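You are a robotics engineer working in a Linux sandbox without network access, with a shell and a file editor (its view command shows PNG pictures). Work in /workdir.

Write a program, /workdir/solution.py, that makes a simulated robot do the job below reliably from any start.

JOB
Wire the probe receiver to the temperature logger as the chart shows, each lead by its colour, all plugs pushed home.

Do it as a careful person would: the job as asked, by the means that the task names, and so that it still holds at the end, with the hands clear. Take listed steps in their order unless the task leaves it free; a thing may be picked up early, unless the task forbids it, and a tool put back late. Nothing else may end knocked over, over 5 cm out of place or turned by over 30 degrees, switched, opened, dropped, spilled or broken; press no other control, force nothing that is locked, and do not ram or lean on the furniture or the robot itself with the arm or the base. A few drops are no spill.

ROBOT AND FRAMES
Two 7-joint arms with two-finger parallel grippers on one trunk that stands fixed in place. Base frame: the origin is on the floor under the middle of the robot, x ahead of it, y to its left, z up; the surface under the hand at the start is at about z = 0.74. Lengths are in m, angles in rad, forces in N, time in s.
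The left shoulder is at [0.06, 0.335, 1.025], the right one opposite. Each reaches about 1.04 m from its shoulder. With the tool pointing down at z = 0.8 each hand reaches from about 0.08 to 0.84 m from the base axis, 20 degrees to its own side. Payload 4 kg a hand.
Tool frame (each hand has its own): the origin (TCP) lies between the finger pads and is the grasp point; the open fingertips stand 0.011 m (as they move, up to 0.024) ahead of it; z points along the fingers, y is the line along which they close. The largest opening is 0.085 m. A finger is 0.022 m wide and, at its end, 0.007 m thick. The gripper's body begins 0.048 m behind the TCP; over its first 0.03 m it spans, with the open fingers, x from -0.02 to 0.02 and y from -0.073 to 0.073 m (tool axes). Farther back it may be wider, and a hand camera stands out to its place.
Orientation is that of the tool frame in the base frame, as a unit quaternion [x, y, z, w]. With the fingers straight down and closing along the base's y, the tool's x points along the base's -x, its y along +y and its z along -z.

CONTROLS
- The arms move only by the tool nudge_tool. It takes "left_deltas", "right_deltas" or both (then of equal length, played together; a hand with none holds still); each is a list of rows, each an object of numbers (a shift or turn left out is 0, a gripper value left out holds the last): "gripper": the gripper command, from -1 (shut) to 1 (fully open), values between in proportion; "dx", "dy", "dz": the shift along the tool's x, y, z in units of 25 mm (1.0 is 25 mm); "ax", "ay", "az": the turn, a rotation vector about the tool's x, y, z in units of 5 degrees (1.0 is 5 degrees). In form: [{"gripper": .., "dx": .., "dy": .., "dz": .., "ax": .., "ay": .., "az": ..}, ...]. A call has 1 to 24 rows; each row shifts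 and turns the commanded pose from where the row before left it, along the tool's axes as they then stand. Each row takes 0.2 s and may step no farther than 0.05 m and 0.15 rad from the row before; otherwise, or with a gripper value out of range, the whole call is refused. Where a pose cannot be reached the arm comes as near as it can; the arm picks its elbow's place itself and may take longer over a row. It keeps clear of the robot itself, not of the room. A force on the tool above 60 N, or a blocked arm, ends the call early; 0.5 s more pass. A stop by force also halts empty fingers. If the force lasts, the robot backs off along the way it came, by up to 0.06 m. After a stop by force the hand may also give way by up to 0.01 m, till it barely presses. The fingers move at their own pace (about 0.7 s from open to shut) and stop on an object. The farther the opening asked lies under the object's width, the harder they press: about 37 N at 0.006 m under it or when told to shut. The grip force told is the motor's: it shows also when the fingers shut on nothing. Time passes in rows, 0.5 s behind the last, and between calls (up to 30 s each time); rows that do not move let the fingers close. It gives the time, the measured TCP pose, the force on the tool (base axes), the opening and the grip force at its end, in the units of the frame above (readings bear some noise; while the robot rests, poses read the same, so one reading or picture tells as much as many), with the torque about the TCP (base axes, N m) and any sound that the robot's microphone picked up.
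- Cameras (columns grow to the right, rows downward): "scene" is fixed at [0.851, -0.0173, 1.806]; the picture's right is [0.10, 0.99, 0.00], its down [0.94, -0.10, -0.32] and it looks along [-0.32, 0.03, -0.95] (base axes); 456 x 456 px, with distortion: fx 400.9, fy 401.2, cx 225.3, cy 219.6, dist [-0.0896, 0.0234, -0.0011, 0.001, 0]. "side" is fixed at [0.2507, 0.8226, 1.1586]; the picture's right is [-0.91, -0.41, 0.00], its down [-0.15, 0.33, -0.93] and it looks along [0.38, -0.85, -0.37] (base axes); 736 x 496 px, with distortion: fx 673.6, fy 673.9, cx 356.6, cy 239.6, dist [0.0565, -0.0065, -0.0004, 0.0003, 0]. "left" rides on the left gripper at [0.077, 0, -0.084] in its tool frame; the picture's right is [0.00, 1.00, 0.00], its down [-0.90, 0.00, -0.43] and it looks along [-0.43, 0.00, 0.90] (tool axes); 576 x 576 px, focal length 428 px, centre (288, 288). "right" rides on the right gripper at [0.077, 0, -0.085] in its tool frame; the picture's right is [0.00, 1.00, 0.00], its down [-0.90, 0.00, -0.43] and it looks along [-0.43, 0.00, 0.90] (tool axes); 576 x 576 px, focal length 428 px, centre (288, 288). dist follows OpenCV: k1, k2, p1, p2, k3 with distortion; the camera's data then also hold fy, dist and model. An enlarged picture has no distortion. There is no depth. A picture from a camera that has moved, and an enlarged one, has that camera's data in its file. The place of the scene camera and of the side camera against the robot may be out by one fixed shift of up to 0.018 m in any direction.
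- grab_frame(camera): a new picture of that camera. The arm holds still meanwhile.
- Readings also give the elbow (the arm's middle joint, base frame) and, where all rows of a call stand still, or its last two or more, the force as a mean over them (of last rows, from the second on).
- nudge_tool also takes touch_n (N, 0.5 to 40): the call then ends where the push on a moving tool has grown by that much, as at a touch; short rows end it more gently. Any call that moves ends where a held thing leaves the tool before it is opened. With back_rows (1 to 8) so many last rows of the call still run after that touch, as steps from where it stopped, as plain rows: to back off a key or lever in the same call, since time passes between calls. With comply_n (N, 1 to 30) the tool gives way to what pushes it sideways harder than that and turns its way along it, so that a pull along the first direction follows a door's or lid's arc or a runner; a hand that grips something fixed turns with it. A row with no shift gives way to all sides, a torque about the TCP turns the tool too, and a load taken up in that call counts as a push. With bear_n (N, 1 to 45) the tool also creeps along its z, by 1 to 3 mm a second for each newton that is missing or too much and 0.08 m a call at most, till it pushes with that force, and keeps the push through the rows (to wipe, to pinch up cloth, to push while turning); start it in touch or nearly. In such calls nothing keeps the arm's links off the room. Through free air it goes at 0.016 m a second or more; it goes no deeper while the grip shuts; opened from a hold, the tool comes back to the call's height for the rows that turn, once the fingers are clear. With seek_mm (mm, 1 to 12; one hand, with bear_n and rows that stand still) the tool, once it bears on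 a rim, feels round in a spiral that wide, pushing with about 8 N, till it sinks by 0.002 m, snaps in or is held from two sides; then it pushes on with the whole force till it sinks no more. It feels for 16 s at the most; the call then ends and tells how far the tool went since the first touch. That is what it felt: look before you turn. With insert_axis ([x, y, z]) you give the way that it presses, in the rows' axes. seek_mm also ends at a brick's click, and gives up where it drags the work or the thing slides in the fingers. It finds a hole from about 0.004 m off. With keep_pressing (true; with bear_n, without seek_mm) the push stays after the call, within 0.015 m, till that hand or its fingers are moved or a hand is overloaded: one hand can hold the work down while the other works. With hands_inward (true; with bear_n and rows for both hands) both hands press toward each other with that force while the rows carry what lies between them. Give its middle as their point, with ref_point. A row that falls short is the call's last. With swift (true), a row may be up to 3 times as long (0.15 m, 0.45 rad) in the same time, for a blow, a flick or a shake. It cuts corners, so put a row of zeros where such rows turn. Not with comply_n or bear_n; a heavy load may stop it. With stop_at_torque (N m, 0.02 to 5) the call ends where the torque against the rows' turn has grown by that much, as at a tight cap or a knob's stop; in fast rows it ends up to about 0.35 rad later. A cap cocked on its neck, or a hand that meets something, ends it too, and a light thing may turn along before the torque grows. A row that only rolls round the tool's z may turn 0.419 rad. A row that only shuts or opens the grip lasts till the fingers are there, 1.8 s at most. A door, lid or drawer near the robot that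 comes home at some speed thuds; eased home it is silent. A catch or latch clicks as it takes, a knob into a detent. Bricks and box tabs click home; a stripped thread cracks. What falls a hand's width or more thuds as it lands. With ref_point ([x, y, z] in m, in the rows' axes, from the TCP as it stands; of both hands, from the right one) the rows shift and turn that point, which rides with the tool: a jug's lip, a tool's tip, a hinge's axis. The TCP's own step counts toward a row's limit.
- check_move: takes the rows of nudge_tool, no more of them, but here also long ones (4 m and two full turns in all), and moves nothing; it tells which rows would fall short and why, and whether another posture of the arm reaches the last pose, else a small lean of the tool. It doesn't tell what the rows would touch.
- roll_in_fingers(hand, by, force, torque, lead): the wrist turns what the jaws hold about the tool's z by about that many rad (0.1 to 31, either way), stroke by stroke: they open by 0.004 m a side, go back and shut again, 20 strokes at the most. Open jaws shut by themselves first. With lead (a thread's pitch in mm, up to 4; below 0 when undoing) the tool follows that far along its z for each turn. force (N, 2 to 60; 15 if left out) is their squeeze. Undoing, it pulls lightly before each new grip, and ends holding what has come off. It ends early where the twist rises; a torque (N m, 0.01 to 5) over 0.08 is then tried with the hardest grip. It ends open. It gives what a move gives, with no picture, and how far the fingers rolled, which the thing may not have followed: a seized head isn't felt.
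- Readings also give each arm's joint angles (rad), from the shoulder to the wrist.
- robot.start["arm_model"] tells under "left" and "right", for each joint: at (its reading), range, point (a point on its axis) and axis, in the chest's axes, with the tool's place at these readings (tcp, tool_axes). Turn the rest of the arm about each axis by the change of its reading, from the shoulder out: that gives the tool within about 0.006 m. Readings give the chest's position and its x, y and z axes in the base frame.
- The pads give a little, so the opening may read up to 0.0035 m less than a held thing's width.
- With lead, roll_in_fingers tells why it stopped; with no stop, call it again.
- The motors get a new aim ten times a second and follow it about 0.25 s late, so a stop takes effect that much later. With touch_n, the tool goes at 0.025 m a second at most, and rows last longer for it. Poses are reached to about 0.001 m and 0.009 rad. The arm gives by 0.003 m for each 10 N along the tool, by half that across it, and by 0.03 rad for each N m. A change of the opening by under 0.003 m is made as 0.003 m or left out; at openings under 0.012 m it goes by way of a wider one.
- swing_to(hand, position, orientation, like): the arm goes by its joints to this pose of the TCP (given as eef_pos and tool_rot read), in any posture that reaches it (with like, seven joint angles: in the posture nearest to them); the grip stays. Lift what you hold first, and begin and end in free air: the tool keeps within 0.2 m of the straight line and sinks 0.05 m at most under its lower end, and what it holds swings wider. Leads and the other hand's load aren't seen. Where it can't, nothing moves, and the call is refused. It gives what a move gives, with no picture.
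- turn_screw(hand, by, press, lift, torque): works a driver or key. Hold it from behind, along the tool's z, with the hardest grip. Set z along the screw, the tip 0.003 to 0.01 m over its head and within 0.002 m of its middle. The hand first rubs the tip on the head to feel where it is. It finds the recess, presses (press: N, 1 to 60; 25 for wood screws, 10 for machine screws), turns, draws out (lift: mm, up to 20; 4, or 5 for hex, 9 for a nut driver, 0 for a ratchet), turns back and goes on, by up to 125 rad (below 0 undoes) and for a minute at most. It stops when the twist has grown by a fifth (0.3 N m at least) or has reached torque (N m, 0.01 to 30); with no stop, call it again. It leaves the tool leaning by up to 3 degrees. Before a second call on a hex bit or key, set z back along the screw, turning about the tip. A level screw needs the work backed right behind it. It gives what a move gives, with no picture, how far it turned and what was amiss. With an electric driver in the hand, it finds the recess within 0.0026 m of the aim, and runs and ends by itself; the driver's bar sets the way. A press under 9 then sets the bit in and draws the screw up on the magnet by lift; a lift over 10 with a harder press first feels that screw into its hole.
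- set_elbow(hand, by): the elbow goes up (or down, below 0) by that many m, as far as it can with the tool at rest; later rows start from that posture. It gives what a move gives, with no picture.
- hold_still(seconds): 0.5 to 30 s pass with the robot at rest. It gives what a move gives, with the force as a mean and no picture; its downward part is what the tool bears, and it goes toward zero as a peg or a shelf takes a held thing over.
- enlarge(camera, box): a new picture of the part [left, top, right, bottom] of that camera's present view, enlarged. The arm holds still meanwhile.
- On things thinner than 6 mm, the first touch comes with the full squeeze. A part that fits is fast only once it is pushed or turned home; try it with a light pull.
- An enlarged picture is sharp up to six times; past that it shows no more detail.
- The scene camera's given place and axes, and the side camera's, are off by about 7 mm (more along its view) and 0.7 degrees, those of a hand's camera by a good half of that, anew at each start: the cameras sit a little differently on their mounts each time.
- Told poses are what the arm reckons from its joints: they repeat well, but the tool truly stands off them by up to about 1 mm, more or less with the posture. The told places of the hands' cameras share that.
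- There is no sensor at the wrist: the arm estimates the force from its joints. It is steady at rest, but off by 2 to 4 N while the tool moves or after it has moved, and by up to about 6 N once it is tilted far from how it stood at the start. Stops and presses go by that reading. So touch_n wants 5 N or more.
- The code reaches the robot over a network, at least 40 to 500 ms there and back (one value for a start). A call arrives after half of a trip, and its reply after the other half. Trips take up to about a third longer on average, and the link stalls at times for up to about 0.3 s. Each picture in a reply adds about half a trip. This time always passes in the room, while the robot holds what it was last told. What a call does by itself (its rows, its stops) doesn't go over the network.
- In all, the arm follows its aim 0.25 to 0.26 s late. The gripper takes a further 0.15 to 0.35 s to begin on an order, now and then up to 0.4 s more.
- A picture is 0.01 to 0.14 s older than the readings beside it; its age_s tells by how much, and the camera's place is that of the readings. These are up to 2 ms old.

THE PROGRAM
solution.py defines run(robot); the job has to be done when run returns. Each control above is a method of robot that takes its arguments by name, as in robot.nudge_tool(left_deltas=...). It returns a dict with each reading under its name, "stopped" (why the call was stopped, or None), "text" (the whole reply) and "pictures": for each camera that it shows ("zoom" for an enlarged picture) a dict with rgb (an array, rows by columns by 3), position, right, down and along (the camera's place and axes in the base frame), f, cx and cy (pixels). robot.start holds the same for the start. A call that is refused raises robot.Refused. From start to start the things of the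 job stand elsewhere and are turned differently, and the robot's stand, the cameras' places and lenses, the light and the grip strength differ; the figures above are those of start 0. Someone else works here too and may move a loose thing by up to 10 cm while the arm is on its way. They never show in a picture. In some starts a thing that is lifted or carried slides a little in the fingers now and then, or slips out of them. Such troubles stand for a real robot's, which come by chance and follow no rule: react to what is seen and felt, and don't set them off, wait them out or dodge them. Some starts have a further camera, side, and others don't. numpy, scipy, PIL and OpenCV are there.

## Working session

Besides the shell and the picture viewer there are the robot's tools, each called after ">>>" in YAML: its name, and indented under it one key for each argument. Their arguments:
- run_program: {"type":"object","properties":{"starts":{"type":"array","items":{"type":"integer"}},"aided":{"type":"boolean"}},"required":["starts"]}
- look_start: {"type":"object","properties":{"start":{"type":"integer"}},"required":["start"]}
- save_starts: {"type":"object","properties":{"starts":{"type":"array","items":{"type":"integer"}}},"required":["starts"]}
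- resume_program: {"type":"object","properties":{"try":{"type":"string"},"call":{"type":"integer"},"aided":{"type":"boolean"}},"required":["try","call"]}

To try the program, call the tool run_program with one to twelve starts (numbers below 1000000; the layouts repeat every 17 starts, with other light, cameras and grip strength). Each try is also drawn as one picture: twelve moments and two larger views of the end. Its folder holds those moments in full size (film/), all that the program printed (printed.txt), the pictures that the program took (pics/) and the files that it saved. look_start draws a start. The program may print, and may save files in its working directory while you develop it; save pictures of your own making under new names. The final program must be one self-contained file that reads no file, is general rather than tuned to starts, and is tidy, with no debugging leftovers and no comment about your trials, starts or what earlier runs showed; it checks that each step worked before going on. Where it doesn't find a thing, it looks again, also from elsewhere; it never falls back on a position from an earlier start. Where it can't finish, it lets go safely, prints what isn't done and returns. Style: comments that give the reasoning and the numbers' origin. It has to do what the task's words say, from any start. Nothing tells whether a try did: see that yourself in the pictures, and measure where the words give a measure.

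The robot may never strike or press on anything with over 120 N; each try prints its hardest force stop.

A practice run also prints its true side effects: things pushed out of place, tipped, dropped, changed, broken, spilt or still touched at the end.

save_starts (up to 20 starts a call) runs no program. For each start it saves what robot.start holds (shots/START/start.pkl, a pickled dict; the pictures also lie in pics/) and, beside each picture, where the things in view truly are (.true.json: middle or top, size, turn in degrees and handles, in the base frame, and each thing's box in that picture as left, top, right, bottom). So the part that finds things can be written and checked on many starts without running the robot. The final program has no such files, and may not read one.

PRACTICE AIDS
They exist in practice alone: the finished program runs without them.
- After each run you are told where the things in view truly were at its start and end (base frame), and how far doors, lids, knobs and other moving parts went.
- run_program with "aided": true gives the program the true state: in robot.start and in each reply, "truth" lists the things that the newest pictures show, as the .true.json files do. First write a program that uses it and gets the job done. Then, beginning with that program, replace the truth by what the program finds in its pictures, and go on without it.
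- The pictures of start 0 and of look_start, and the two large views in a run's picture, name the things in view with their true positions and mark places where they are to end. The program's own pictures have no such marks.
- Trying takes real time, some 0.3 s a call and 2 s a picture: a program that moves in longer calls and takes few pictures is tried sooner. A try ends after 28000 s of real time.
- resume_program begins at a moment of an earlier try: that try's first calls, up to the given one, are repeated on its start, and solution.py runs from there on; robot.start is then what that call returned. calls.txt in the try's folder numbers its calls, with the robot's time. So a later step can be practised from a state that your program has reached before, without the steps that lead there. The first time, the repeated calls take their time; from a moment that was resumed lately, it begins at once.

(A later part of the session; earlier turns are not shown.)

>>> run_program:
  starts: [0,1,2,3,5,9,12,15]
  aided: true

```text
start 0: the program ran to its end; ended at 32 s after 24 calls; force stops 0; side effects: none; picture: runs/009_start0/film.png
truly, at the start (base frame, m): red lead middle [0.619, -0.327, 0.742]; red plug middle [0.77, -0.341, 0.747], turned -95.0 degrees; red plug middle [0.468, -0.314, 0.747], turned -95.0 degrees; orange lead middle [0.575, 0.19, 0.742]; orange plug middle [0.726, 0.196, 0.747], turned -88.0 degrees; orange plug middle [0.423, 0.183, 0.747], turned -88.0 degrees; purple lead middle [0.725, 0.249, 0.743]; purple plug middle [0.87, 0.205, 0.747], turned -108.0 degrees; purple plug middle [0.576, 0.286, 0.747], turned -102.0 degrees; blue lead middle [0.629, -0.275, 0.742]; blue plug middle [0.778, -0.302, 0.747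], turned -100.0 degrees; blue plug middle [0.479, -0.248, 0.747], turned -100.0 degrees; white lead middle [0.585, 0.363, 0.742]; white plug middle [0.728, 0.413, 0.747], turned -71.0 degrees; white plug middle [0.443, 0.312, 0.747], turned -71.0 degrees; yellow lead middle [0.619, 0.237, 0.743]
truly, at the end (base frame, m): red lead middle [0.619, -0.327, 0.742]; red plug middle [0.77, -0.341, 0.747], turned -95.0 degrees; red plug middle [0.468, -0.314, 0.747], turned -95.0 degrees; orange lead middle [0.575, 0.19, 0.742]; orange plug middle [0.726, 0.196, 0.747], turned -88.0 degrees; orange plug middle [0.423, 0.183, 0.747], turned -88.0 degrees; purple lead middle [0.725, 0.249, 0.743]; purple plug middle [0.87, 0.205, 0.747], turned -108.0 degrees; purple plug middle [0.576, 0.286, 0.747], turned -102.0 degrees; blue lead middle [0.629, -0.275, 0.742]; blue plug middle [0.778, -0.302, 0.747], turned -100.0 degrees; blue plug middle [0.479, -0.248, 0.747], turned -100.0 degrees; white lead middle [0.585, 0.363, 0.742]; white plug middle [0.728, 0.413, 0.747], turned -71.0 degrees; white plug middle [0.443, 0.312, 0.747], turned -71.0 degrees; yellow lead middle [0.619, 0.237, 0.743]
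20
   t 1.6 left [0.4501 0.3304 1.0501] [0.1 0.4 0.1] F [0.0, 0.2, 0.9] w 0.0853 q [-0.33  0.23 -0.41  1.6   0.09  1.33  3.05] elb 1.4351 
   t 1.6 right [ 0.4495 -0.2003  1.0498] [-0.5 -0.3 -0.2] F [-0.1, -0.7, 0.3] w 0.0853 q [-0.22  0.34 -0.76  1.53  0.24  1.36  2.59] elb 1.423 
   t 4.1 right [ 0.5469 -0.051   0.9679] [-0.8 -0.7 -0. ] F [-0.1, -0.4, 0.2] w 0.0853 q [ 0.21  0.75 -0.65  1.15  0.44  1.38  2.33] elb 1.336 
   t 6.0 right [ 0.5092 -0.0509  0.9703] [-0.5 -0.6  0.3] F [0.5, -0.5, 0.0] w 0.0853 q [ 0.56  0.37 -0.3   1.88  0.95  0.69  1.62] elb 1.4181 
   t 7.3 right [ 0.5141 -0.0512  0.8845] [-0.6 -0.9 -0.1] F [0.7, -0.7, -0.3] w 0.0853 q [ 0.67  0.52 -0.16  1.99  1.26  0.52  1.25] elb 1.3899 
   t 10.4 right [0.59   0.     0.9686] [-0.7 -1.   0.7] F [0.6, 0.1, 1.2] w 0.0853 q [ 0.45  0.86 -0.29  0.82  0.22  1.49  1.09] elb 1.3022 
   t 13.3 right [ 0.622  -0.0419  0.9942] [-0.3  0.1  0.8] F [-0.8, -0.4, -0.3] w 0.0853 q [ 0.48  0.69  0.    1.05  0.02  1.23 -0.14] elb 1.35 
   t 16.3 right [ 0.671  -0.3196  1.0477] [ 0.2  0.4 -1.1] F [-0.6, -1.3, 0.7] w 0.0853 q [ 0.05  0.61  0.09  1.   -0.06  1.35  0.02] elb 1.368 
   t 20.1 left [ 0.5991 -0.1023  0.9674] [-0.6 -0.  -0.5] F [-1.5, 0.1, -0.2] w 0.0853 q [ 0.67  1.2  -0.08  0.04  0.08  1.89  0.89] elb 1.1769 
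   t 23.4 left [ 0.6181 -0.0513  0.9752] [-0.3 -1.   1.1] F [0.1, 0.3, 0.5] w 0.0853 q [ 0.74  0.86  0.26  0.78 -0.11  1.37 -0.56] elb 1.2979 
   t 26.7 left [0.5998 0.0007 0.9684] [ 0.1 -1.   0.5] F [-0.5, -0.4, 0.9] w 0.0853 q [ 0.73  0.88  0.53  0.79 -0.4   1.54 -1.93] elb 1.2899 
   t 28.5 left [0.6001 0.0642 0.8851] [ 0.4 -0.5  0.5] F [0.7, -1.2, -0.3] w 0.0853 q [ 0.27  0.78  0.2   1.44 -0.89  1.06 -1.2 ] elb 1.3241 
   t 32.0 left [0.6722 0.2995 1.0496] [ 1.4 -0.5  0.8] F [-1.0, -0.2, 0.2] w 0.0853 q [ 0.14  0.62  0.19  0.99 -0.11  1.37  0.02] elb 1.3649

start 1: the program ran to its end; ended at 28 s after 24 calls; force stops 0; side effects: none; picture: runs/009_start1/film.png
truly, at the start (base frame, m): red lead middle [0.549, -0.399, 0.742]; red plug middle [0.69, -0.345, 0.747], turned -69.0 degrees; red plug middle [0.407, -0.454, 0.747], turned -69.0 degrees; orange lead middle [0.552, 0.213, 0.743]; orange plug middle [0.703, 0.211, 0.747], turned -92.0 degrees; orange plug middle [0.401, 0.214, 0.747], turned -91.0 degrees; purple lead middle [0.733, 0.251, 0.749]; purple plug middle [0.884, 0.247, 0.747], turned -92.0 degrees; purple plug middle [0.581, 0.257, 0.747], turned -92.0 degrees; blue lead middle [0.538, -0.236, 0.743]; blue plug middle [0.686, -0.271, 0.747], turned -105.0 degrees; blue plug middle [0.39, -0.202, 0.747], turned -103.0 degrees; white lead middle [0.75, 0.363, 0.742]; white plug middle [0.897, 0.328, 0.747], turned -103.0 degrees; white plug middle [0.602, 0.397, 0.747], turned -103.0 degrees; yellow lead middle [0.662, 0.254, 0.743]
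truly, at the end (base frame, m): red lead middle [0.549, -0.399, 0.742]; red plug middle [0.69, -0.345, 0.747], turned -69.0 degrees; red plug middle [0.407, -0.454, 0.747], turned -69.0 degrees; orange lead middle [0.552, 0.213, 0.743]; orange plug middle [0.703, 0.211, 0.747], turned -92.0 degrees; orange plug middle [0.401, 0.214, 0.747], turned -91.0 degrees; purple lead middle [0.733, 0.251, 0.749]; purple plug middle [0.884, 0.247, 0.747], turned -92.0 degrees; purple plug middle [0.581, 0.257, 0.747], turned -92.0 degrees; blue lead middle [0.538, -0.236, 0.743]; blue plug middle [0.686, -0.271, 0.747], turned -105.0 degrees; blue plug middle [0.39, -0.202, 0.747], turned -103.0 degrees; white lead middle [0.75, 0.363, 0.742]; white plug middle [0.897, 0.328, 0.747], turned -103.0 degrees; white plug middle [0.602, 0.397, 0.747], turned -103.0 degrees; yellow lead middle [0.662, 0.254, 0.743]
   1.69  2.29] elb 1.317 
   t 1.6 right [ 0.4498 -0.1999  1.0499] [-0.2  0.1 -0.1] F [0.5, 0.4, 0.5] w 0.0851 q [-0.14  0.31 -0.63  1.54  0.19  1.35  2.64] elb 1.427 
   t 3.6 right [ 0.5538 -0.0244  0.9674] [-0.7  0.7 -0.5] F [0.2, -0.9, -0.5] w 0.0851 q [ 0.3   0.78 -0.55  1.06  0.38  1.4   2.35] elb 1.3279 
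   t 5.7 right [ 0.5156 -0.0249  0.969 ] [-0.9  0.2 -1. ] F [-0.9, 0.1, 0.1] w 0.0851 q [ 0.67  0.41 -0.22  1.82  0.91  0.7   1.64] elb 1.4111 
   t 7.1 right [ 0.5213 -0.0244  0.8843] [-0.2  0.7 -0.3] F [-0.7, -0.4, 1.2] w 0.0851 q [ 0.76  0.56 -0.08  1.92  1.17  0.52  1.31] elb 1.383 
   t 10.6 right [0.5966 0.0261 0.9667] [-0.8 -0.1 -1.2] F [0.1, -1.0, -0.3] w 0.0851 q [ 0.52  0.92 -0.22  0.69  0.18  1.55  1.09] elb 1.283 
   t 13.7 right [ 0.6287 -0.0166  0.9931] [-0.4  0.2 -0.3] F [0.1, -1.0, 0.6] w 0.0851 q [ 0.53  0.74  0.05  0.95 -0.01  1.28 -0.15] elb 1.3351 
   t 16.2 right [ 0.6714 -0.3197  1.0472] [ 0.6  0.3 -1.6] F [0.7, 1.2, 0.1] w 0.0851 q [ 0.09  0.62  0.16  1.   -0.1   1.35  0.05] elb 1.367 
   t 19.4 left [0.5504 0.0683 0.9968] [-56.1 145.4  28.9] F [-1.3, 2.4, 2.1] w 0.0851 q [ 3.06 -1.04  1.6   1.16  1.06  1.75  1.01] elb 1.2451 ['left hand out of reach, approached as far as the arm can: row 9 (row 9: joint 1 at its end (1 is at the shoulder); short by 0.022 m and 0.07 rad)']
   t 20.5 left [0.5535 0.0664 0.997 ] [-71.7  91.5  22.9] F [-1.6, 1.4, 0.4] w 0.0851 q [ 3.06 -1.    1.68  1.15  1.    1.7   0.98] elb 1.258 ['left hand out of reach, approached as far as the arm can: row 1 (row 1: joint 1 at its end (1 is at the shoulder); short by 0.004 m and 0.052 rad)']
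   t 21.8 left [0.5573 0.066  0.9965] [-49.2  39.1  28.6] F [-2.3, 3.3, -1.1] w 0.0851 q [ 3.06 -1.03  1.63  1.14  1.04  1.72  1.09] elb 1.2482 ['left hand out of reach, approached as far as the arm can: row 2 (row 2: joint 1 at its end (1 is at the shoulder); short by 0.004 m and 0.14 rad)']
   t 26.6 left [0.5971 0.0854 0.9041] [-9.4 -4.5 19.5] F [-1.6, 1.8, 1.3] w 0.0851 q [ 2.78 -1.7   0.93  1.6   1.62  1.66  3.06] elb 0.9741 ['left hand out of reach, approached as far as the arm can: row 17 (row 17: joint 7 at its end (1 is at the shoulder); short by 0.004 m and 0.07 rad)']
   t 27.7 left [0.5971 0.0854 0.9043] [ -73.7 -214.6 -144.5] F [-1.5, 1.9, 1.3] w 0.0851 q [ 2.78 -1.7   0.93  1.6   1.62  1.66  3.06] elb 0.9752 ['left hand out of reach, approached as far as the arm can: row 1 (row 1: joint 7 at its end (1 is at the shoulder); short by 0.016 m and 0.122 rad)']

start 2: the program ran to its end; ended at 34 s after 24 calls; force stops 0; side effects: none; picture: runs/009_start2/film.png
truly, at the start (base frame, m): red lead middle [0.774, -0.258, 0.742]; red plug middle [0.918, -0.304, 0.747], turned -108.0 degrees; red plug middle [0.629, -0.212, 0.747], turned -108.0 degrees; orange lead middle [0.557, 0.225, 0.744]; orange plug middle [0.709, 0.233, 0.747], turned -90.0 degrees; orange plug middle [0.406, 0.228, 0.747], turned -89.0 degrees; purple lead middle [0.664, 0.291, 0.742]; purple plug middle [0.815, 0.298, 0.747], turned -87.0 degrees; purple plug middle [0.512, 0.284, 0.747], turned -87.0 degrees; blue lead middle [0.597, -0.254, 0.742]; blue plug middle [0.748, -0.262, 0.747], turned -93.0 degrees; blue plug middle [0.446, -0.245, 0.747], turned -93.0 degrees; white lead middle [0.576, 0.383, 0.742]; white plug middle [0.725, 0.358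, 0.747], turned -99.0 degrees; white plug middle [0.426, 0.408, 0.747], turned -99.0 degrees; yellow lead middle [0.661, 0.215, 0.742]
truly, at the end (base frame, m): red lead middle [0.774, -0.258, 0.742]; red plug middle [0.918, -0.304, 0.747], turned -108.0 degrees; red plug middle [0.629, -0.212, 0.747], turned -108.0 degrees; orange lead middle [0.557, 0.225, 0.744]; orange plug middle [0.709, 0.233, 0.747], turned -90.0 degrees; orange plug middle [0.406, 0.228, 0.747], turned -89.0 degrees; purple lead middle [0.664, 0.291, 0.742]; purple plug middle [0.815, 0.298, 0.747], turned -87.0 degrees; purple plug middle [0.512, 0.284, 0.747], turned -87.0 degrees; blue lead middle [0.597, -0.254, 0.742]; blue plug middle [0.748, -0.262, 0.747], turned -93.0 degrees; blue plug middle [0.446, -0.245, 0.747], turned -93.0 degrees; white lead middle [0.576, 0.383, 0.742]; white plug middle [0.725, 0.358, 0.747], turned -99.0 degrees; white plug middle [0.426, 0.408, 0.747], turned -99.0 degrees; yellow lead middle [0.661, 0.215, 0.742]
16
   t 1.4 left [0.4493 0.3307 1.05  ] [-0.7  0.7  0. ] F [0.4, 1.5, 2.3] w 0.0851 q [-0.31  0.23 -0.39  1.61  0.09  1.32  3.05] elb 1.4351 
   t 1.4 right [ 0.4498 -0.2003  1.0501] [-0.2 -0.3  0.1] F [-0.6, 0.6, 1.0] w 0.0851 q [-0.01  0.28 -0.43  1.54  0.12  1.34  2.71] elb 1.4301 
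   t 3.6 right [ 0.557  -0.0328  0.9675] [ 0.5 -0.4 -0.4] F [-0.5, 0.6, 0.3] w 0.0851 q [ 0.35  0.74 -0.4   1.07  0.27  1.38  2.43] elb 1.336 
   t 5.6 right [ 0.5189 -0.0335  0.9704] [ 0.4 -1.1  0.4] F [1.7, -1.0, -1.2] w 0.0851 q [ 0.78  0.39 -0.03  1.83  0.8   0.64  1.74] elb 1.414 
   t 7.2 right [ 0.5237 -0.0331  0.8842] [ 0.2 -0.7 -0.4] F [0.7, -0.7, -1.0] w 0.0851 q [0.88 0.54 0.11 1.93 1.03 0.42 1.44] elb 1.385 
   t 10.5 right [0.5998 0.0186 0.9679] [ 0.3 -0.3 -0. ] F [-0.9, 0.9, 0.2] w 0.0851 q [ 0.55  0.9  -0.08  0.7   0.06  1.54  1.15] elb 1.2859 
   t 13.7 right [ 0.6314 -0.0242  0.9935] [ 0.2 -0.1  0.1] F [-1.2, 0.1, -0.2] w 0.0851 q [ 0.6   0.73  0.22  0.97 -0.14  1.27 -0.06] elb 1.336 
   t 16.2 right [ 0.6722 -0.3205  1.0487] [ 1.4 -0.5 -0.1] F [-0.2, 0.5, -1.2] w 0.0851 q [ 0.16  0.62  0.32  1.   -0.2   1.36  0.11] elb 1.3649 
   t 20.4 left [ 0.6083 -0.0848  0.9676] [-0.2 -0.4 -0.3] F [0.8, -0.4, 0.5] w 0.0851 q [ 0.64  1.14 -0.03  0.18  0.03  1.82  0.92] elb 1.2 
   t 24.0 left [ 0.6272 -0.0339  0.9742] [-0.1 -1.5  0.1] F [0.5, -2.2, 1.3] w 0.0851 q [ 0.72  0.85  0.29  0.81 -0.13  1.35 -0.52] elb 1.3011 
   t 27.5 left [0.6082 0.0181 0.9682] [-0.3 -1.5  0.3] F [0.8, -1.7, 0.2] w 0.0851 q [ 0.71  0.88  0.56  0.8  -0.42  1.55 -1.89] elb 1.289 
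   t 29.7 left [0.6083 0.0821 0.8845] [-0.2 -0.5 -0.1] F [2.4, 1.8, 1.8] w 0.0851 q [ 0.26  0.79  0.24  1.42 -0.91  1.09 -1.16] elb 1.3199 
   t 33.4 left [0.6709 0.2985 1.0491] [ 0.1 -1.5  0.3] F [0.9, -2.3, -0.5] w 0.0851 q [ 0.16  0.62  0.22  1.   -0.13  1.37  0.04] elb 1.3659

start 3: the program ran to its end; ended at 35 s after 24 calls; force stops 0; side effects: none; picture: runs/009_start3/film.png
truly, at the start (base frame, m): red lead middle [0.721, -0.292, 0.743]; red plug middle [0.872, -0.288, 0.747], turned -90.0 degrees; red plug middle [0.57, -0.296, 0.747], turned -89.0 degrees; orange lead middle [0.633, 0.155, 0.743]; orange plug middle [0.78, 0.173, 0.747], turned -78.0 degrees; orange plug middle [0.484, 0.112, 0.747], turned -78.0 degrees; purple lead middle [0.778, 0.349, 0.742]; purple plug middle [0.926, 0.392, 0.747], turned -77.0 degrees; purple plug middle [0.631, 0.323, 0.747], turned -77.0 degrees; blue lead middle [0.596, -0.2, 0.742]; blue plug middle [0.746, -0.223, 0.747], turned -99.0 degrees; blue plug middle [0.446, -0.176, 0.747], turned -99.0 degrees; white lead middle [0.654, 0.377, 0.742]; white plug middle [0.805, 0.389, 0.747], turned -86.0 degrees; white plug middle [0.503, 0.365, 0.747], turned -86.0 degrees; yellow lead middle [0.591, 0.3, 0.742]
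truly, at the end (base frame, m): red lead middle [0.721, -0.292, 0.743]; red plug middle [0.872, -0.288, 0.747], turned -90.0 degrees; red plug middle [0.57, -0.296, 0.747], turned -89.0 degrees; orange lead middle [0.633, 0.155, 0.743]; orange plug middle [0.78, 0.173, 0.747], turned -78.0 degrees; orange plug middle [0.484, 0.112, 0.747], turned -78.0 degrees; purple lead middle [0.778, 0.349, 0.742]; purple plug middle [0.926, 0.392, 0.747], turned -77.0 degrees; purple plug middle [0.631, 0.323, 0.747], turned -77.0 degrees; blue lead middle [0.596, -0.2, 0.742]; blue plug middle [0.746, -0.223, 0.747], turned -99.0 degrees; blue plug middle [0.446, -0.176, 0.747], turned -99.0 degrees; white lead middle [0.654, 0.377, 0.742]; white plug middle [0.805, 0.389, 0.747], turned -86.0 degrees; white plug middle [0.503, 0.365, 0.747], turned -86.0 degrees; yellow lead middle [0.591, 0.3, 0.742]
16
   t 1.4 left [0.4502 0.3291 1.05  ] [ 0.2 -0.9  0. ] F [0.4, -0.2, 1.2] w 0.0853 q [-0.85  0.46 -1.26  1.59  0.44  1.41  2.69] elb 1.4051 
   t 1.4 right [ 0.4498 -0.2009  1.0498] [-0.2 -0.9 -0.2] F [-1.5, 0.4, -0.7] w 0.0853 q [-0.2   0.32 -0.71  1.54  0.22  1.35  2.61] elb 1.4249 
   t 4.5 right [ 0.6011 -0.0102  0.9685] [ 0.9 -0.5  0.6] F [-0.9, 1.2, -1.0] w 0.0853 q [ 0.34  0.91 -0.58  0.79  0.45  1.53  2.4 ] elb 1.2861 
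   t 7.2 right [ 0.5632 -0.0096  0.9697] [ 1.   0.1 -0.3] F [-0.3, 0.9, -0.1] w 0.0853 q [ 0.6   0.5  -0.26  1.66  0.89  0.74  1.73] elb 1.394 
   t 8.8 right [ 0.5678 -0.0096  0.8842] [ 0.6  0.1 -0.4] F [0.4, -0.4, -0.6] w 0.0853 q [ 0.68  0.63 -0.13  1.76  1.09  0.56  1.47] elb 1.3651 
   t 12.3 right [0.6433 0.0411 0.967 ] [ 0.1 -0.4 -0.9] F [-0.2, -0.3, -0.5] w 0.0853 q [ 0.56  1.2  -0.25  0.07  0.24  1.88  1.17] elb 1.18 
   t 15.4 right [ 0.6756 -0.0009  0.9936] [0.8 0.6 0.2] F [-1.6, -0.1, -1.0] w 0.0853 q [ 0.5   0.9  -0.02  0.64  0.04  1.43 -0.16] elb 1.2868 
   t 18.1 right [ 0.6715 -0.3191  1.0486] [ 0.7  0.9 -0.2] F [-0.5, 1.1, 0.0] w 0.0853 q [ 0.04  0.61  0.04  1.   -0.03  1.35  0.  ] elb 1.368 
   t 22.2 left [ 0.6409 -0.0413  0.9711] [-11.3  20.4   3.2] F [-0.6, 0.1, 1.5] w 0.0853 q [ 0.56  1.22 -0.52  0.02  0.52  1.91  1.08] elb 1.1738 ['left hand out of reach, approached as far as the arm can: row 13 (row 13: joint 4 at its end (1 is at the shoulder); short by 0.024 m and 0.087 rad)']
   t 25.8 left [ 0.6709 -0.0092  0.9752] [-0.   0.5  1.1] F [-1.4, -0.5, 2.0] w 0.0853 q [ 0.47  0.95 -0.28  0.61  0.33  1.46 -0.64] elb 1.271 
   t 29.3 left [0.6523 0.0423 0.9689] [0.1 0.  1. ] F [-0.1, 0.5, 1.1] w 0.0853 q [ 0.42  0.96 -0.11  0.57  0.09  1.61 -2.05] elb 1.265 
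   t 31.4 left [0.6521 0.1054 0.8848] [-0.1  0.1  0.2] F [-1.6, 0.2, 1.9] w 0.0853 q [-0.13  0.92 -0.44  1.22 -0.3   0.99 -1.55] elb 1.2821 
   t 35.1 left [0.6696 0.2999 1.0488] [-1.2 -0.1  0. ] F [-0.8, -0.1, 1.9] w 0.0853 q [-0.18  0.66 -0.52  1.    0.36  1.38 -0.25] elb 1.3582

start 5: the program ran to its end; ended at 30 s after 24 calls; force stops 0; side effects: none; picture: runs/009_start5/film.png
truly, at the start (base frame, m): red lead middle [0.557, -0.414, 0.742]; red plug middle [0.701, -0.458, 0.747], turned -107.0 degrees; red plug middle [0.412, -0.368, 0.747], turned -107.0 degrees; orange lead middle [0.589, 0.178, 0.743]; orange plug middle [0.737, 0.21, 0.748], turned -78.0 degrees; orange plug middle [0.441, 0.146, 0.747], turned -78.0 degrees; purple lead middle [0.566, 0.327, 0.742]; purple plug middle [0.715, 0.29, 0.747], turned -103.0 degrees; purple plug middle [0.415, 0.359, 0.747], turned -98.0 degrees; blue lead middle [0.575, -0.227, 0.742]; blue plug middle [0.717, -0.279, 0.747], turned -110.0 degrees; blue plug middle [0.433, -0.174, 0.747], turned -110.0 degrees; white lead middle [0.561, 0.326, 0.744]; white plug middle [0.699, 0.36, 0.747], turned -82.0 degrees; white plug middle [0.421, 0.279, 0.747], turned -74.0 degrees; yellow lead middle [0.715, 0.239, 0.743]
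truly, at the end (base frame, m): red lead middle [0.557, -0.414, 0.742]; red plug middle [0.701, -0.458, 0.747], turned -107.0 degrees; red plug middle [0.412, -0.368, 0.747], turned -107.0 degrees; orange lead middle [0.589, 0.178, 0.743]; orange plug middle [0.737, 0.21, 0.748], turned -78.0 degrees; orange plug middle [0.441, 0.146, 0.747], turned -78.0 degrees; purple lead middle [0.566, 0.327, 0.742]; purple plug middle [0.715, 0.29, 0.747], turned -103.0 degrees; purple plug middle [0.415, 0.359, 0.747], turned -98.0 degrees; blue lead middle [0.575, -0.227, 0.742]; blue plug middle [0.717, -0.279, 0.747], turned -110.0 degrees; blue plug middle [0.433, -0.174, 0.747], turned -110.0 degrees; white lead middle [0.561, 0.326, 0.744]; white plug middle [0.699, 0.36, 0.747], turned -82.0 degrees; white plug middle [0.421, 0.279, 0.747], turned -74.0 degrees; yellow lead middle [0.715, 0.239, 0.743]
17
   t 1.3 left [0.4498 0.3298 1.0496] [-0.2 -0.2 -0.4] F [0.7, -0.7, 0.5] w 0.0852 q [-0.82  0.42 -1.19  1.59  0.4   1.4   2.73] elb 1.4109 
   t 1.3 right [ 0.4496 -0.2001  1.0497] [-0.4 -0.1 -0.3] F [0.9, 0.3, -1.2] w 0.0852 q [-0.24  0.34 -0.77  1.54  0.24  1.36  2.59] elb 1.4229 
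   t 3.1 right [ 0.579  -0.0197  0.9678] [-0.5  0.3 -0.1] F [0.3, -2.4, -0.4] w 0.0852 q [ 0.29  0.86 -0.64  0.93  0.47  1.48  2.35] elb 1.304 
   t 4.8 right [ 0.5417 -0.021   0.9703] [ 0.2 -1.   0.3] F [1.3, 0.1, 0.1] w 0.0852 q [ 0.57  0.46 -0.32  1.74  0.94  0.74  1.66] elb 1.402 
   t 6.1 right [ 0.5463 -0.02    0.884 ] [-0.2 -0.  -0.6] F [0.4, -0.2, -1.3] w 0.0852 q [ 0.65  0.6  -0.19  1.84  1.18  0.58  1.36] elb 1.3731 
   t 9.1 right [0.6218 0.0312 0.9673] [-0.7 -0.  -0.6] F [0.0, 0.6, 0.1] w 0.0852 q [ 0.51  1.02 -0.3   0.47  0.26  1.67  1.1 ] elb 1.2448 
   t 12.0 right [ 0.6536 -0.0113  0.9934] [-0.6  0.4  0. ] F [0.8, 0.6, -0.6] w 0.0852 q [ 0.47  0.81 -0.07  0.81  0.08  1.34 -0.18] elb 1.314 
   t 14.2 right [ 0.6715 -0.3201  1.0483] [ 0.7 -0.1 -0.5] F [0.3, 1.1, -0.8] w 0.0852 q [ 0.01  0.62 -0.    1.    0.    1.35 -0.01] elb 1.368 
   t 17.9 left [ 0.627  -0.0656  0.9691] [-4.5  6.4  1.2] F [-2.3, 1.4, 2.6] w 0.0852 q [ 0.61  1.22 -0.48  0.02  0.48  1.9   0.98] elb 1.1721 ['left hand out of reach, approached as far as the arm can: row 13 (row 13: joint 4 at its end (1 is at the shoulder); short by 0.008 m and 0.017 rad)']
   t 21.1 left [ 0.6505 -0.0203  0.9741] [ 0.2 -0.3  0. ] F [-1.5, -0.4, -0.3] w 0.0852 q [ 0.52  0.9  -0.17  0.72  0.24  1.39 -0.64] elb 1.2888 
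   t 24.4 left [0.6314 0.0314 0.9681] [-0.1 -0.6  0.2] F [-0.3, 0.5, -0.3] w 0.0852 q [ 0.5   0.9   0.08  0.7  -0.06  1.54 -2.02] elb 1.286 
   t 26.2 left [0.6321 0.0948 0.8843] [ 0.6 -0.2 -0.3] F [0.1, -0.3, -1.5] w 0.0852 q [-0.06  0.86 -0.3   1.31 -0.47  0.96 -1.43] elb 1.3011 
   t 29.7 left [0.6709 0.2994 1.0472] [ 0.1 -0.6 -1.6] F [-0.6, -1.9, 0.1] w 0.0852 q [-0.12  0.65 -0.36  1.    0.24  1.36 -0.18] elb 1.362

start 9: the program ran to its end; ended at 32 s after 24 calls; force stops 0; side effects: none; picture: runs/009_start9/film.png
truly, at the start (base frame, m): red lead middle [0.588, -0.148, 0.742]; red plug middle [0.739, -0.153, 0.747], turned -92.0 degrees; red plug middle [0.436, -0.143, 0.747], turned -92.0 degrees; orange lead middle [0.622, 0.228, 0.742]; orange plug middle [0.77, 0.22, 0.747], turned -89.0 degrees; orange plug middle [0.467, 0.217, 0.747], turned -89.0 degrees; purple lead middle [0.615, 0.392, 0.742]; purple plug middle [0.763, 0.409, 0.747], turned -78.0 degrees; purple plug middle [0.466, 0.348, 0.747], turned -78.0 degrees; blue lead middle [0.75, -0.188, 0.743]; blue plug middle [0.899, -0.204, 0.747], turned -105.0 degrees; blue plug middle [0.607, -0.124, 0.747], turned -105.0 degrees; white lead middle [0.786, 0.471, 0.742]; white plug middle [0.936, 0.493, 0.747], turned -82.0 degrees; white plug middle [0.636, 0.448, 0.747], turned -82.0 degrees; yellow lead middle [0.743, 0.334, 0.742]
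truly, at the end (base frame, m): red lead middle [0.588, -0.148, 0.742]; red plug middle [0.739, -0.153, 0.747], turned -92.0 degrees; red plug middle [0.436, -0.143, 0.747], turned -92.0 degrees; orange lead middle [0.622, 0.228, 0.742]; orange plug middle [0.77, 0.22, 0.747], turned -89.0 degrees; orange plug middle [0.467, 0.217, 0.747], turned -89.0 degrees; purple lead middle [0.615, 0.392, 0.742]; purple plug middle [0.763, 0.409, 0.747], turned -78.0 degrees; purple plug middle [0.466, 0.348, 0.747], turned -78.0 degrees; blue lead middle [0.75, -0.188, 0.743]; blue plug middle [0.899, -0.204, 0.747], turned -105.0 degrees; blue plug middle [0.607, -0.124, 0.747], turned -105.0 degrees; white lead middle [0.786, 0.471, 0.742]; white plug middle [0.936, 0.493, 0.747], turned -82.0 degrees; white plug middle [0.636, 0.448, 0.747], turned -82.0 degrees; yellow lead middle [0.743, 0.334, 0.742]
10
   t 1.3 left [0.4497 0.3303 1.0503] [-0.3  0.3  0.3] F [0.6, 1.2, -1.3] w 0.0851 q [ 0.96  0.42  1.39  1.65 -0.41  1.42 -2.66] elb 1.4069 
   t 1.3 right [ 0.4493 -0.2006  1.0507] [-0.7 -0.6  0.7] F [0.0, 0.9, 0.7] w 0.0851 q [-0.09  0.3  -0.55  1.54  0.16  1.35  2.67] elb 1.4282 
   t 3.8 right [0.5914 0.0307 0.9674] [ 0.1  0.4 -0.5] F [-1.2, -1.5, -0.6] w 0.0851 q [ 0.46  0.94 -0.47  0.69  0.37  1.57  2.4 ] elb 1.276 
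   t 5.9 right [0.5542 0.0303 0.9702] [ 0.9 -0.   0.2] F [-1.5, -3.8, -2.2] w 0.0851 q [ 0.74  0.54 -0.16  1.59  0.81  0.77  1.75] elb 1.3871 
   t 7.4 right [0.5589 0.0304 0.8843] [ 0.6  0.1 -0.3] F [-1.9, -3.3, -1.7] w 0.0851 q [ 0.8   0.66 -0.06  1.68  0.96  0.59  1.53] elb 1.3571 
   t 11.4 right [0.6281 0.077  0.961 ] [-6.1 -4.5 -6.9] F [0.7, -0.2, -0.8] w 0.0851 q [ 0.64  1.23 -0.17  0.02  0.22  1.88  1.22] elb 1.1681 ['right hand out of reach, approached as far as the arm can: row 12 (row 12: joint 4 at its end (1 is at the shoulder); short by 0.01 m and 0.105 rad)']
   t 14.8 right [0.6654 0.0386 0.9931] [-0.5  0.  -0.3] F [-0.4, -1.1, -1.7] w 0.0851 q [ 0.55  0.96 -0.05  0.52  0.07  1.5  -0.22] elb 1.2679 
   t 17.8 right [ 0.6718 -0.3193  1.0485] [ 1.   0.7 -0.3] F [-0.4, -0.1, -0.7] w 0.0851 q [ 0.02  0.62  0.01  1.   -0.01  1.34 -0.01] elb 1.3683 
   t 20.0 left [0.5227 0.1979 1.0186] [-120.6  219.6   50.7] F [0.2, -1.3, -0.2] w 0.0851 q [ 0.94  1.16  2.03  1.42 -1.19  2.05 -3.06] elb 1.188 ['left hand out of reach, approached as far as the arm can: row 5 (row 5: joint 6, 7 at its end (1 is at the shoulder); short by 0.004 m and 0.017 rad)']
   t 21.1 left [0.5223 0.1981 1.0175] [-139.7  167.8   43.4] F [0.7, -1.1, 0.7] w 0.0851 q [ 0.94  1.16  2.03  1.43 -1.19  2.05 -3.06] elb 1.1879 ['left hand out of reach, approached as far as the arm can: row 1 (row 1: joint 6, 7 at its end (1 is at the shoulder); short by 0.011 m and 0.122 rad)']
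   t 25.4 left [0.6428 0.0822 0.9675] [-0.5 -0.1 -0.4] F [-0.9, 1.6, -1.3] w 0.0851 q [ 0.76  1.06  1.3   0.8  -1.02  1.75 -1.55] elb 1.2271 
   t 27.6 left [0.6429 0.1452 0.8852] [-0.4 -0.1  0.6] F [-0.5, 1.3, -0.8] w 0.0851 q [ 0.48  1.03  1.01  1.3  -1.38  1.62 -0.95] elb 1.236 
   t 31.2 left [0.6713 0.2997 1.0486] [ 0.5 -0.3 -0.2] F [0.3, -0.2, -1.0] w 0.0851 q [ 0.53  0.8   1.19  1.02 -0.8   1.55  0.4 ] elb 1.315

start 12: the program ran to its end; ended at 35 s after 24 calls; force stops 0; side effects: none; picture: runs/009_start12/film.png
truly, at the start (base frame, m): red lead middle [0.54, -0.317, 0.742]; red plug middle [0.689, -0.289, 0.747], turned -79.0 degrees; red plug middle [0.391, -0.346, 0.747], turned -79.0 degrees; orange lead middle [0.55, 0.147, 0.742]; orange plug middle [0.7, 0.126, 0.747], turned -98.0 degrees; orange plug middle [0.4, 0.167, 0.747], turned -98.0 degrees; purple lead middle [0.548, 0.274, 0.742]; purple plug middle [0.696, 0.244, 0.747], turned -101.0 degrees; purple plug middle [0.399, 0.303, 0.747], turned -101.0 degrees; blue lead middle [0.599, -0.364, 0.742]; blue plug middle [0.747, -0.334, 0.747], turned -78.0 degrees; blue plug middle [0.451, -0.395, 0.747], turned -78.0 degrees; white lead middle [0.626, 0.345, 0.742]; white plug middle [0.777, 0.339, 0.747], turned -92.0 degrees; white plug middle [0.474, 0.35, 0.747], turned -92.0 degrees; yellow lead middle [0.705, 0.178, 0.742]
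truly, at the end (base frame, m): red lead middle [0.54, -0.317, 0.742]; red plug middle [0.689, -0.289, 0.747], turned -79.0 degrees; red plug middle [0.391, -0.346, 0.747], turned -79.0 degrees; orange lead middle [0.55, 0.147, 0.742]; orange plug middle [0.7, 0.126, 0.747], turned -98.0 degrees; orange plug middle [0.4, 0.167, 0.747], turned -98.0 degrees; purple lead middle [0.548, 0.274, 0.742]; purple plug middle [0.696, 0.244, 0.747], turned -101.0 degrees; purple plug middle [0.399, 0.303, 0.747], turned -101.0 degrees; blue lead middle [0.599, -0.364, 0.742]; blue plug middle [0.747, -0.334, 0.747], turned -78.0 degrees; blue plug middle [0.451, -0.395, 0.747], turned -78.0 degrees; white lead middle [0.626, 0.345, 0.742]; white plug middle [0.777, 0.339, 0.747], turned -92.0 degrees; white plug middle [0.474, 0.35, 0.747], turned -92.0 degrees; yellow lead middle [0.705, 0.178, 0.742]
15
   t 1.7 left [0.4495 0.3311 1.05  ] [-0.5  1.1  0. ] F [1.0, -1.4, 0.3] w 0.0853 q [-0.55  0.27 -0.7   1.6   0.18  1.34  2.97] elb 1.431 
   t 1.7 right [ 0.4497 -0.2005  1.0495] [-0.3 -0.5 -0.5] F [1.7, -0.1, -0.1] w 0.0853 q [-0.37  0.41 -1.02  1.53  0.36  1.39  2.47] elb 1.4121 
   t 4.3 right [ 0.5612 -0.0871  0.969 ] [ 0.3 -1.7  1.1] F [1.7, -0.3, 0.3] w 0.0853 q [ 0.06  0.79 -0.84  1.17  0.56  1.41  2.31] elb 1.3248 
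   t 6.8 right [ 0.5231 -0.0852  0.9697] [ 0.2  0.2 -0.3] F [0.9, -0.1, 0.7] w 0.0853 q [ 0.27  0.39 -0.57  1.92  1.07  0.72  1.59] elb 1.4161 
   t 8.2 right [ 0.5271 -0.0854  0.8839] [-0.8 -0.  -0.7] F [0.9, 0.3, 1.0] w 0.0853 q [ 0.39  0.54 -0.42  2.02  1.43  0.6   1.19] elb 1.3871 
   t 11.5 right [ 0.6034 -0.0344  0.9672] [-0.5 -0.2 -0.7] F [0.8, 0.5, 0.4] w 0.0853 q [ 0.32  0.87 -0.49  0.85  0.37  1.49  1.07] elb 1.2991 
   t 14.4 right [ 0.6352 -0.0769  0.9934] [-0.3  0.2  0. ] F [0.4, -0.6, -0.2] w 0.0853 q [ 0.32  0.69 -0.2   1.05  0.15  1.23 -0.16] elb 1.3489 
   t 17.3 right [ 0.6713 -0.3184  1.0474] [ 0.5  1.6 -1.4] F [0.8, 0.7, 0.5] w 0.0853 q [-0.03  0.62 -0.11  1.    0.07  1.35 -0.05] elb 1.3671 
   t 22.1 left [ 0.5986 -0.1024  0.9736] [-14.3  35.    5.7] F [0.2, -0.6, 2.8] w 0.0853 q [ 0.68  1.2   0.06  0.04 -0.06  1.9   1.01] elb 1.179 ['left hand out of reach, approached as far as the arm can: row 13 (row 13: joint 4 at its end (1 is at the shoulder); short by 0.036 m and 0.105 rad)']
   t 25.6 left [ 0.6316 -0.0855  0.974 ] [-0.  -0.1 -0.1] F [1.3, -2.2, 2.8] w 0.0853 q [ 0.74  0.98  0.3   0.54 -0.15  1.49 -0.59] elb 1.2578 
   t 29.2 left [ 0.6128 -0.0334  0.9674] [-0.1 -0.  -0.5] F [-1.4, -3.3, -0.3] w 0.0853 q [ 0.69  0.97  0.44  0.58 -0.37  1.63 -2.02] elb 1.2589 
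   t 31.2 left [0.6135 0.0292 0.8841] [ 0.6 -0.4 -0.5] F [-1.4, -1.6, 0.6] w 0.0853 q [ 0.27  0.82  0.1   1.35 -0.83  1.02 -1.31] elb 1.3121 
   t 34.7 left [0.6714 0.2999 1.0486] [ 0.6 -0.1 -0.2] F [1.7, -1.9, 1.4] w 0.0853 q [ 0.11  0.62  0.14  1.   -0.08  1.36  0.  ] elb 1.3669

start 15: the program ran to its end; ended at 32 s after 24 calls; force stops 0; side effects: none; picture: runs/009_start15/film.png
truly, at the start (base frame, m): red lead middle [0.771, -0.289, 0.742]; red plug middle [0.923, -0.284, 0.747], turned -88.0 degrees; red plug middle [0.62, -0.294, 0.747], turned -88.0 degrees; orange lead middle [0.635, 0.141, 0.742]; orange plug middle [0.786, 0.148, 0.747], turned -87.0 degrees; orange plug middle [0.483, 0.134, 0.747], turned -87.0 degrees; purple lead middle [0.814, 0.23, 0.742]; purple plug middle [0.964, 0.21, 0.747], turned -97.0 degrees; purple plug middle [0.663, 0.249, 0.747], turned -98.0 degrees; blue lead middle [0.609, -0.224, 0.742]; blue plug middle [0.76, -0.235, 0.747], turned -95.0 degrees; blue plug middle [0.458, -0.212, 0.747], turned -95.0 degrees; white lead middle [0.584, 0.391, 0.742]; white plug middle [0.725, 0.448, 0.747], turned -68.0 degrees; white plug middle [0.444, 0.334, 0.747], turned -68.0 degrees; yellow lead middle [0.663, 0.216, 0.742]
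truly, at the end (base frame, m): red lead middle [0.771, -0.289, 0.742]; red plug middle [0.923, -0.284, 0.747], turned -88.0 degrees; red plug middle [0.62, -0.294, 0.747], turned -88.0 degrees; orange lead middle [0.635, 0.141, 0.742]; orange plug middle [0.786, 0.148, 0.747], turned -87.0 degrees; orange plug middle [0.483, 0.134, 0.747], turned -87.0 degrees; purple lead middle [0.814, 0.23, 0.742]; purple plug middle [0.964, 0.21, 0.747], turned -97.0 degrees; purple plug middle [0.663, 0.249, 0.747], turned -98.0 degrees; blue lead middle [0.609, -0.224, 0.742]; blue plug middle [0.76, -0.235, 0.747], turned -95.0 degrees; blue plug middle [0.458, -0.212, 0.747], turned -95.0 degrees; white lead middle [0.584, 0.391, 0.742]; white plug middle [0.725, 0.448, 0.747], turned -68.0 degrees; white plug middle [0.444, 0.334, 0.747], turned -68.0 degrees; yellow lead middle [0.663, 0.216, 0.742]
13
   t 1.3 left [0.4496 0.3303 1.0498] [-0.4  0.3 -0.2] F [0.7, -1.9, 0.0] w 0.0852 q [-0.56  0.27 -0.72  1.6   0.18  1.34  2.96] elb 1.4308 
   t 1.3 right [ 0.4498 -0.2003  1.0498] [-0.2 -0.3 -0.2] F [0.3, 1.9, 1.1] w 0.0852 q [-0.1   0.3  -0.57  1.54  0.17  1.35  2.66] elb 1.4269 
   t 3.8 right [ 0.5861 -0.0488  0.9685] [0.6 0.2 0.6] F [-0.5, 0.6, 1.3] w 0.0852 q [ 0.28  0.8  -0.49  0.98  0.35  1.43  2.45] elb 1.319 
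   t 6.2 right [ 0.5478 -0.0481  0.9698] [ 0.3  0.9 -0.2] F [1.3, -0.3, 0.6] w 0.0852 q [ 0.63  0.42 -0.15  1.8   0.85  0.64  1.76] elb 1.4099 
   t 7.4 right [ 0.5527 -0.0482  0.8838] [ 0.2  0.8 -0.8] F [0.2, 0.2, 0.2] w 0.0852 q [0.74 0.56 0.01 1.9  1.11 0.43 1.44] elb 1.3809 
   t 10.6 right [0.6288 0.0024 0.9677] [ 0.3  0.2 -0.2] F [0.3, 2.0, 1.7] w 0.0852 q [ 0.48  0.96 -0.17  0.58  0.14  1.61  1.17] elb 1.2651 
   t 13.4 right [ 0.6603 -0.0396  0.9931] [ 0.1  1.2 -0.3] F [-0.9, 1.0, 1.1] w 0.0852 q [ 0.48  0.79  0.07  0.86 -0.04  1.32 -0.08] elb 1.3209 
   t 15.6 right [ 0.6716 -0.319   1.0482] [ 0.8  1.  -0.6] F [0.1, 0.5, 0.8] w 0.0852 q [ 0.1   0.62  0.18  1.01 -0.12  1.35  0.05] elb 1.3679 
   t 19.7 left [ 0.6221 -0.0688  0.974 ] [-15.4  32.2   6.1] F [-0.4, -0.2, 1.2] w 0.0852 q [ 0.61  1.2  -0.21  0.04  0.21  1.9   1.07] elb 1.1798 ['left hand out of reach, approached as far as the arm can: row 13 (row 13: joint 4 at its end (1 is at the shoulder); short by 0.036 m and 0.122 rad)']
   t 23.1 left [ 0.657  -0.0488  0.9739] [ 0.7  0.2 -0.2] F [-0.7, -1.5, 0.2] w 0.0852 q [ 0.61  0.98  0.02  0.53  0.08  1.49 -0.6 ] elb 1.26 
   t 26.4 left [0.6381 0.0029 0.9688] [ 0.6 -0.1  0.9] F [0.2, -1.5, -1.0] w 0.0852 q [ 0.56  0.99  0.19  0.52 -0.16  1.65 -2.04] elb 1.2558 
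   t 28.2 left [0.6375 0.0653 0.8841] [-0.  -0.7 -0.5] F [-1.0, -1.8, -0.4] w 0.0852 q [ 0.05  0.86 -0.18  1.26 -0.57  0.99 -1.42] elb 1.2992 
   t 31.6 left [0.6708 0.3003 1.048 ] [ 0.   0.3 -0.8] F [-0.3, -1.8, -0.6] w 0.0852 q [-0.04  0.63 -0.2   0.99  0.14  1.36 -0.12] elb 1.3649
```

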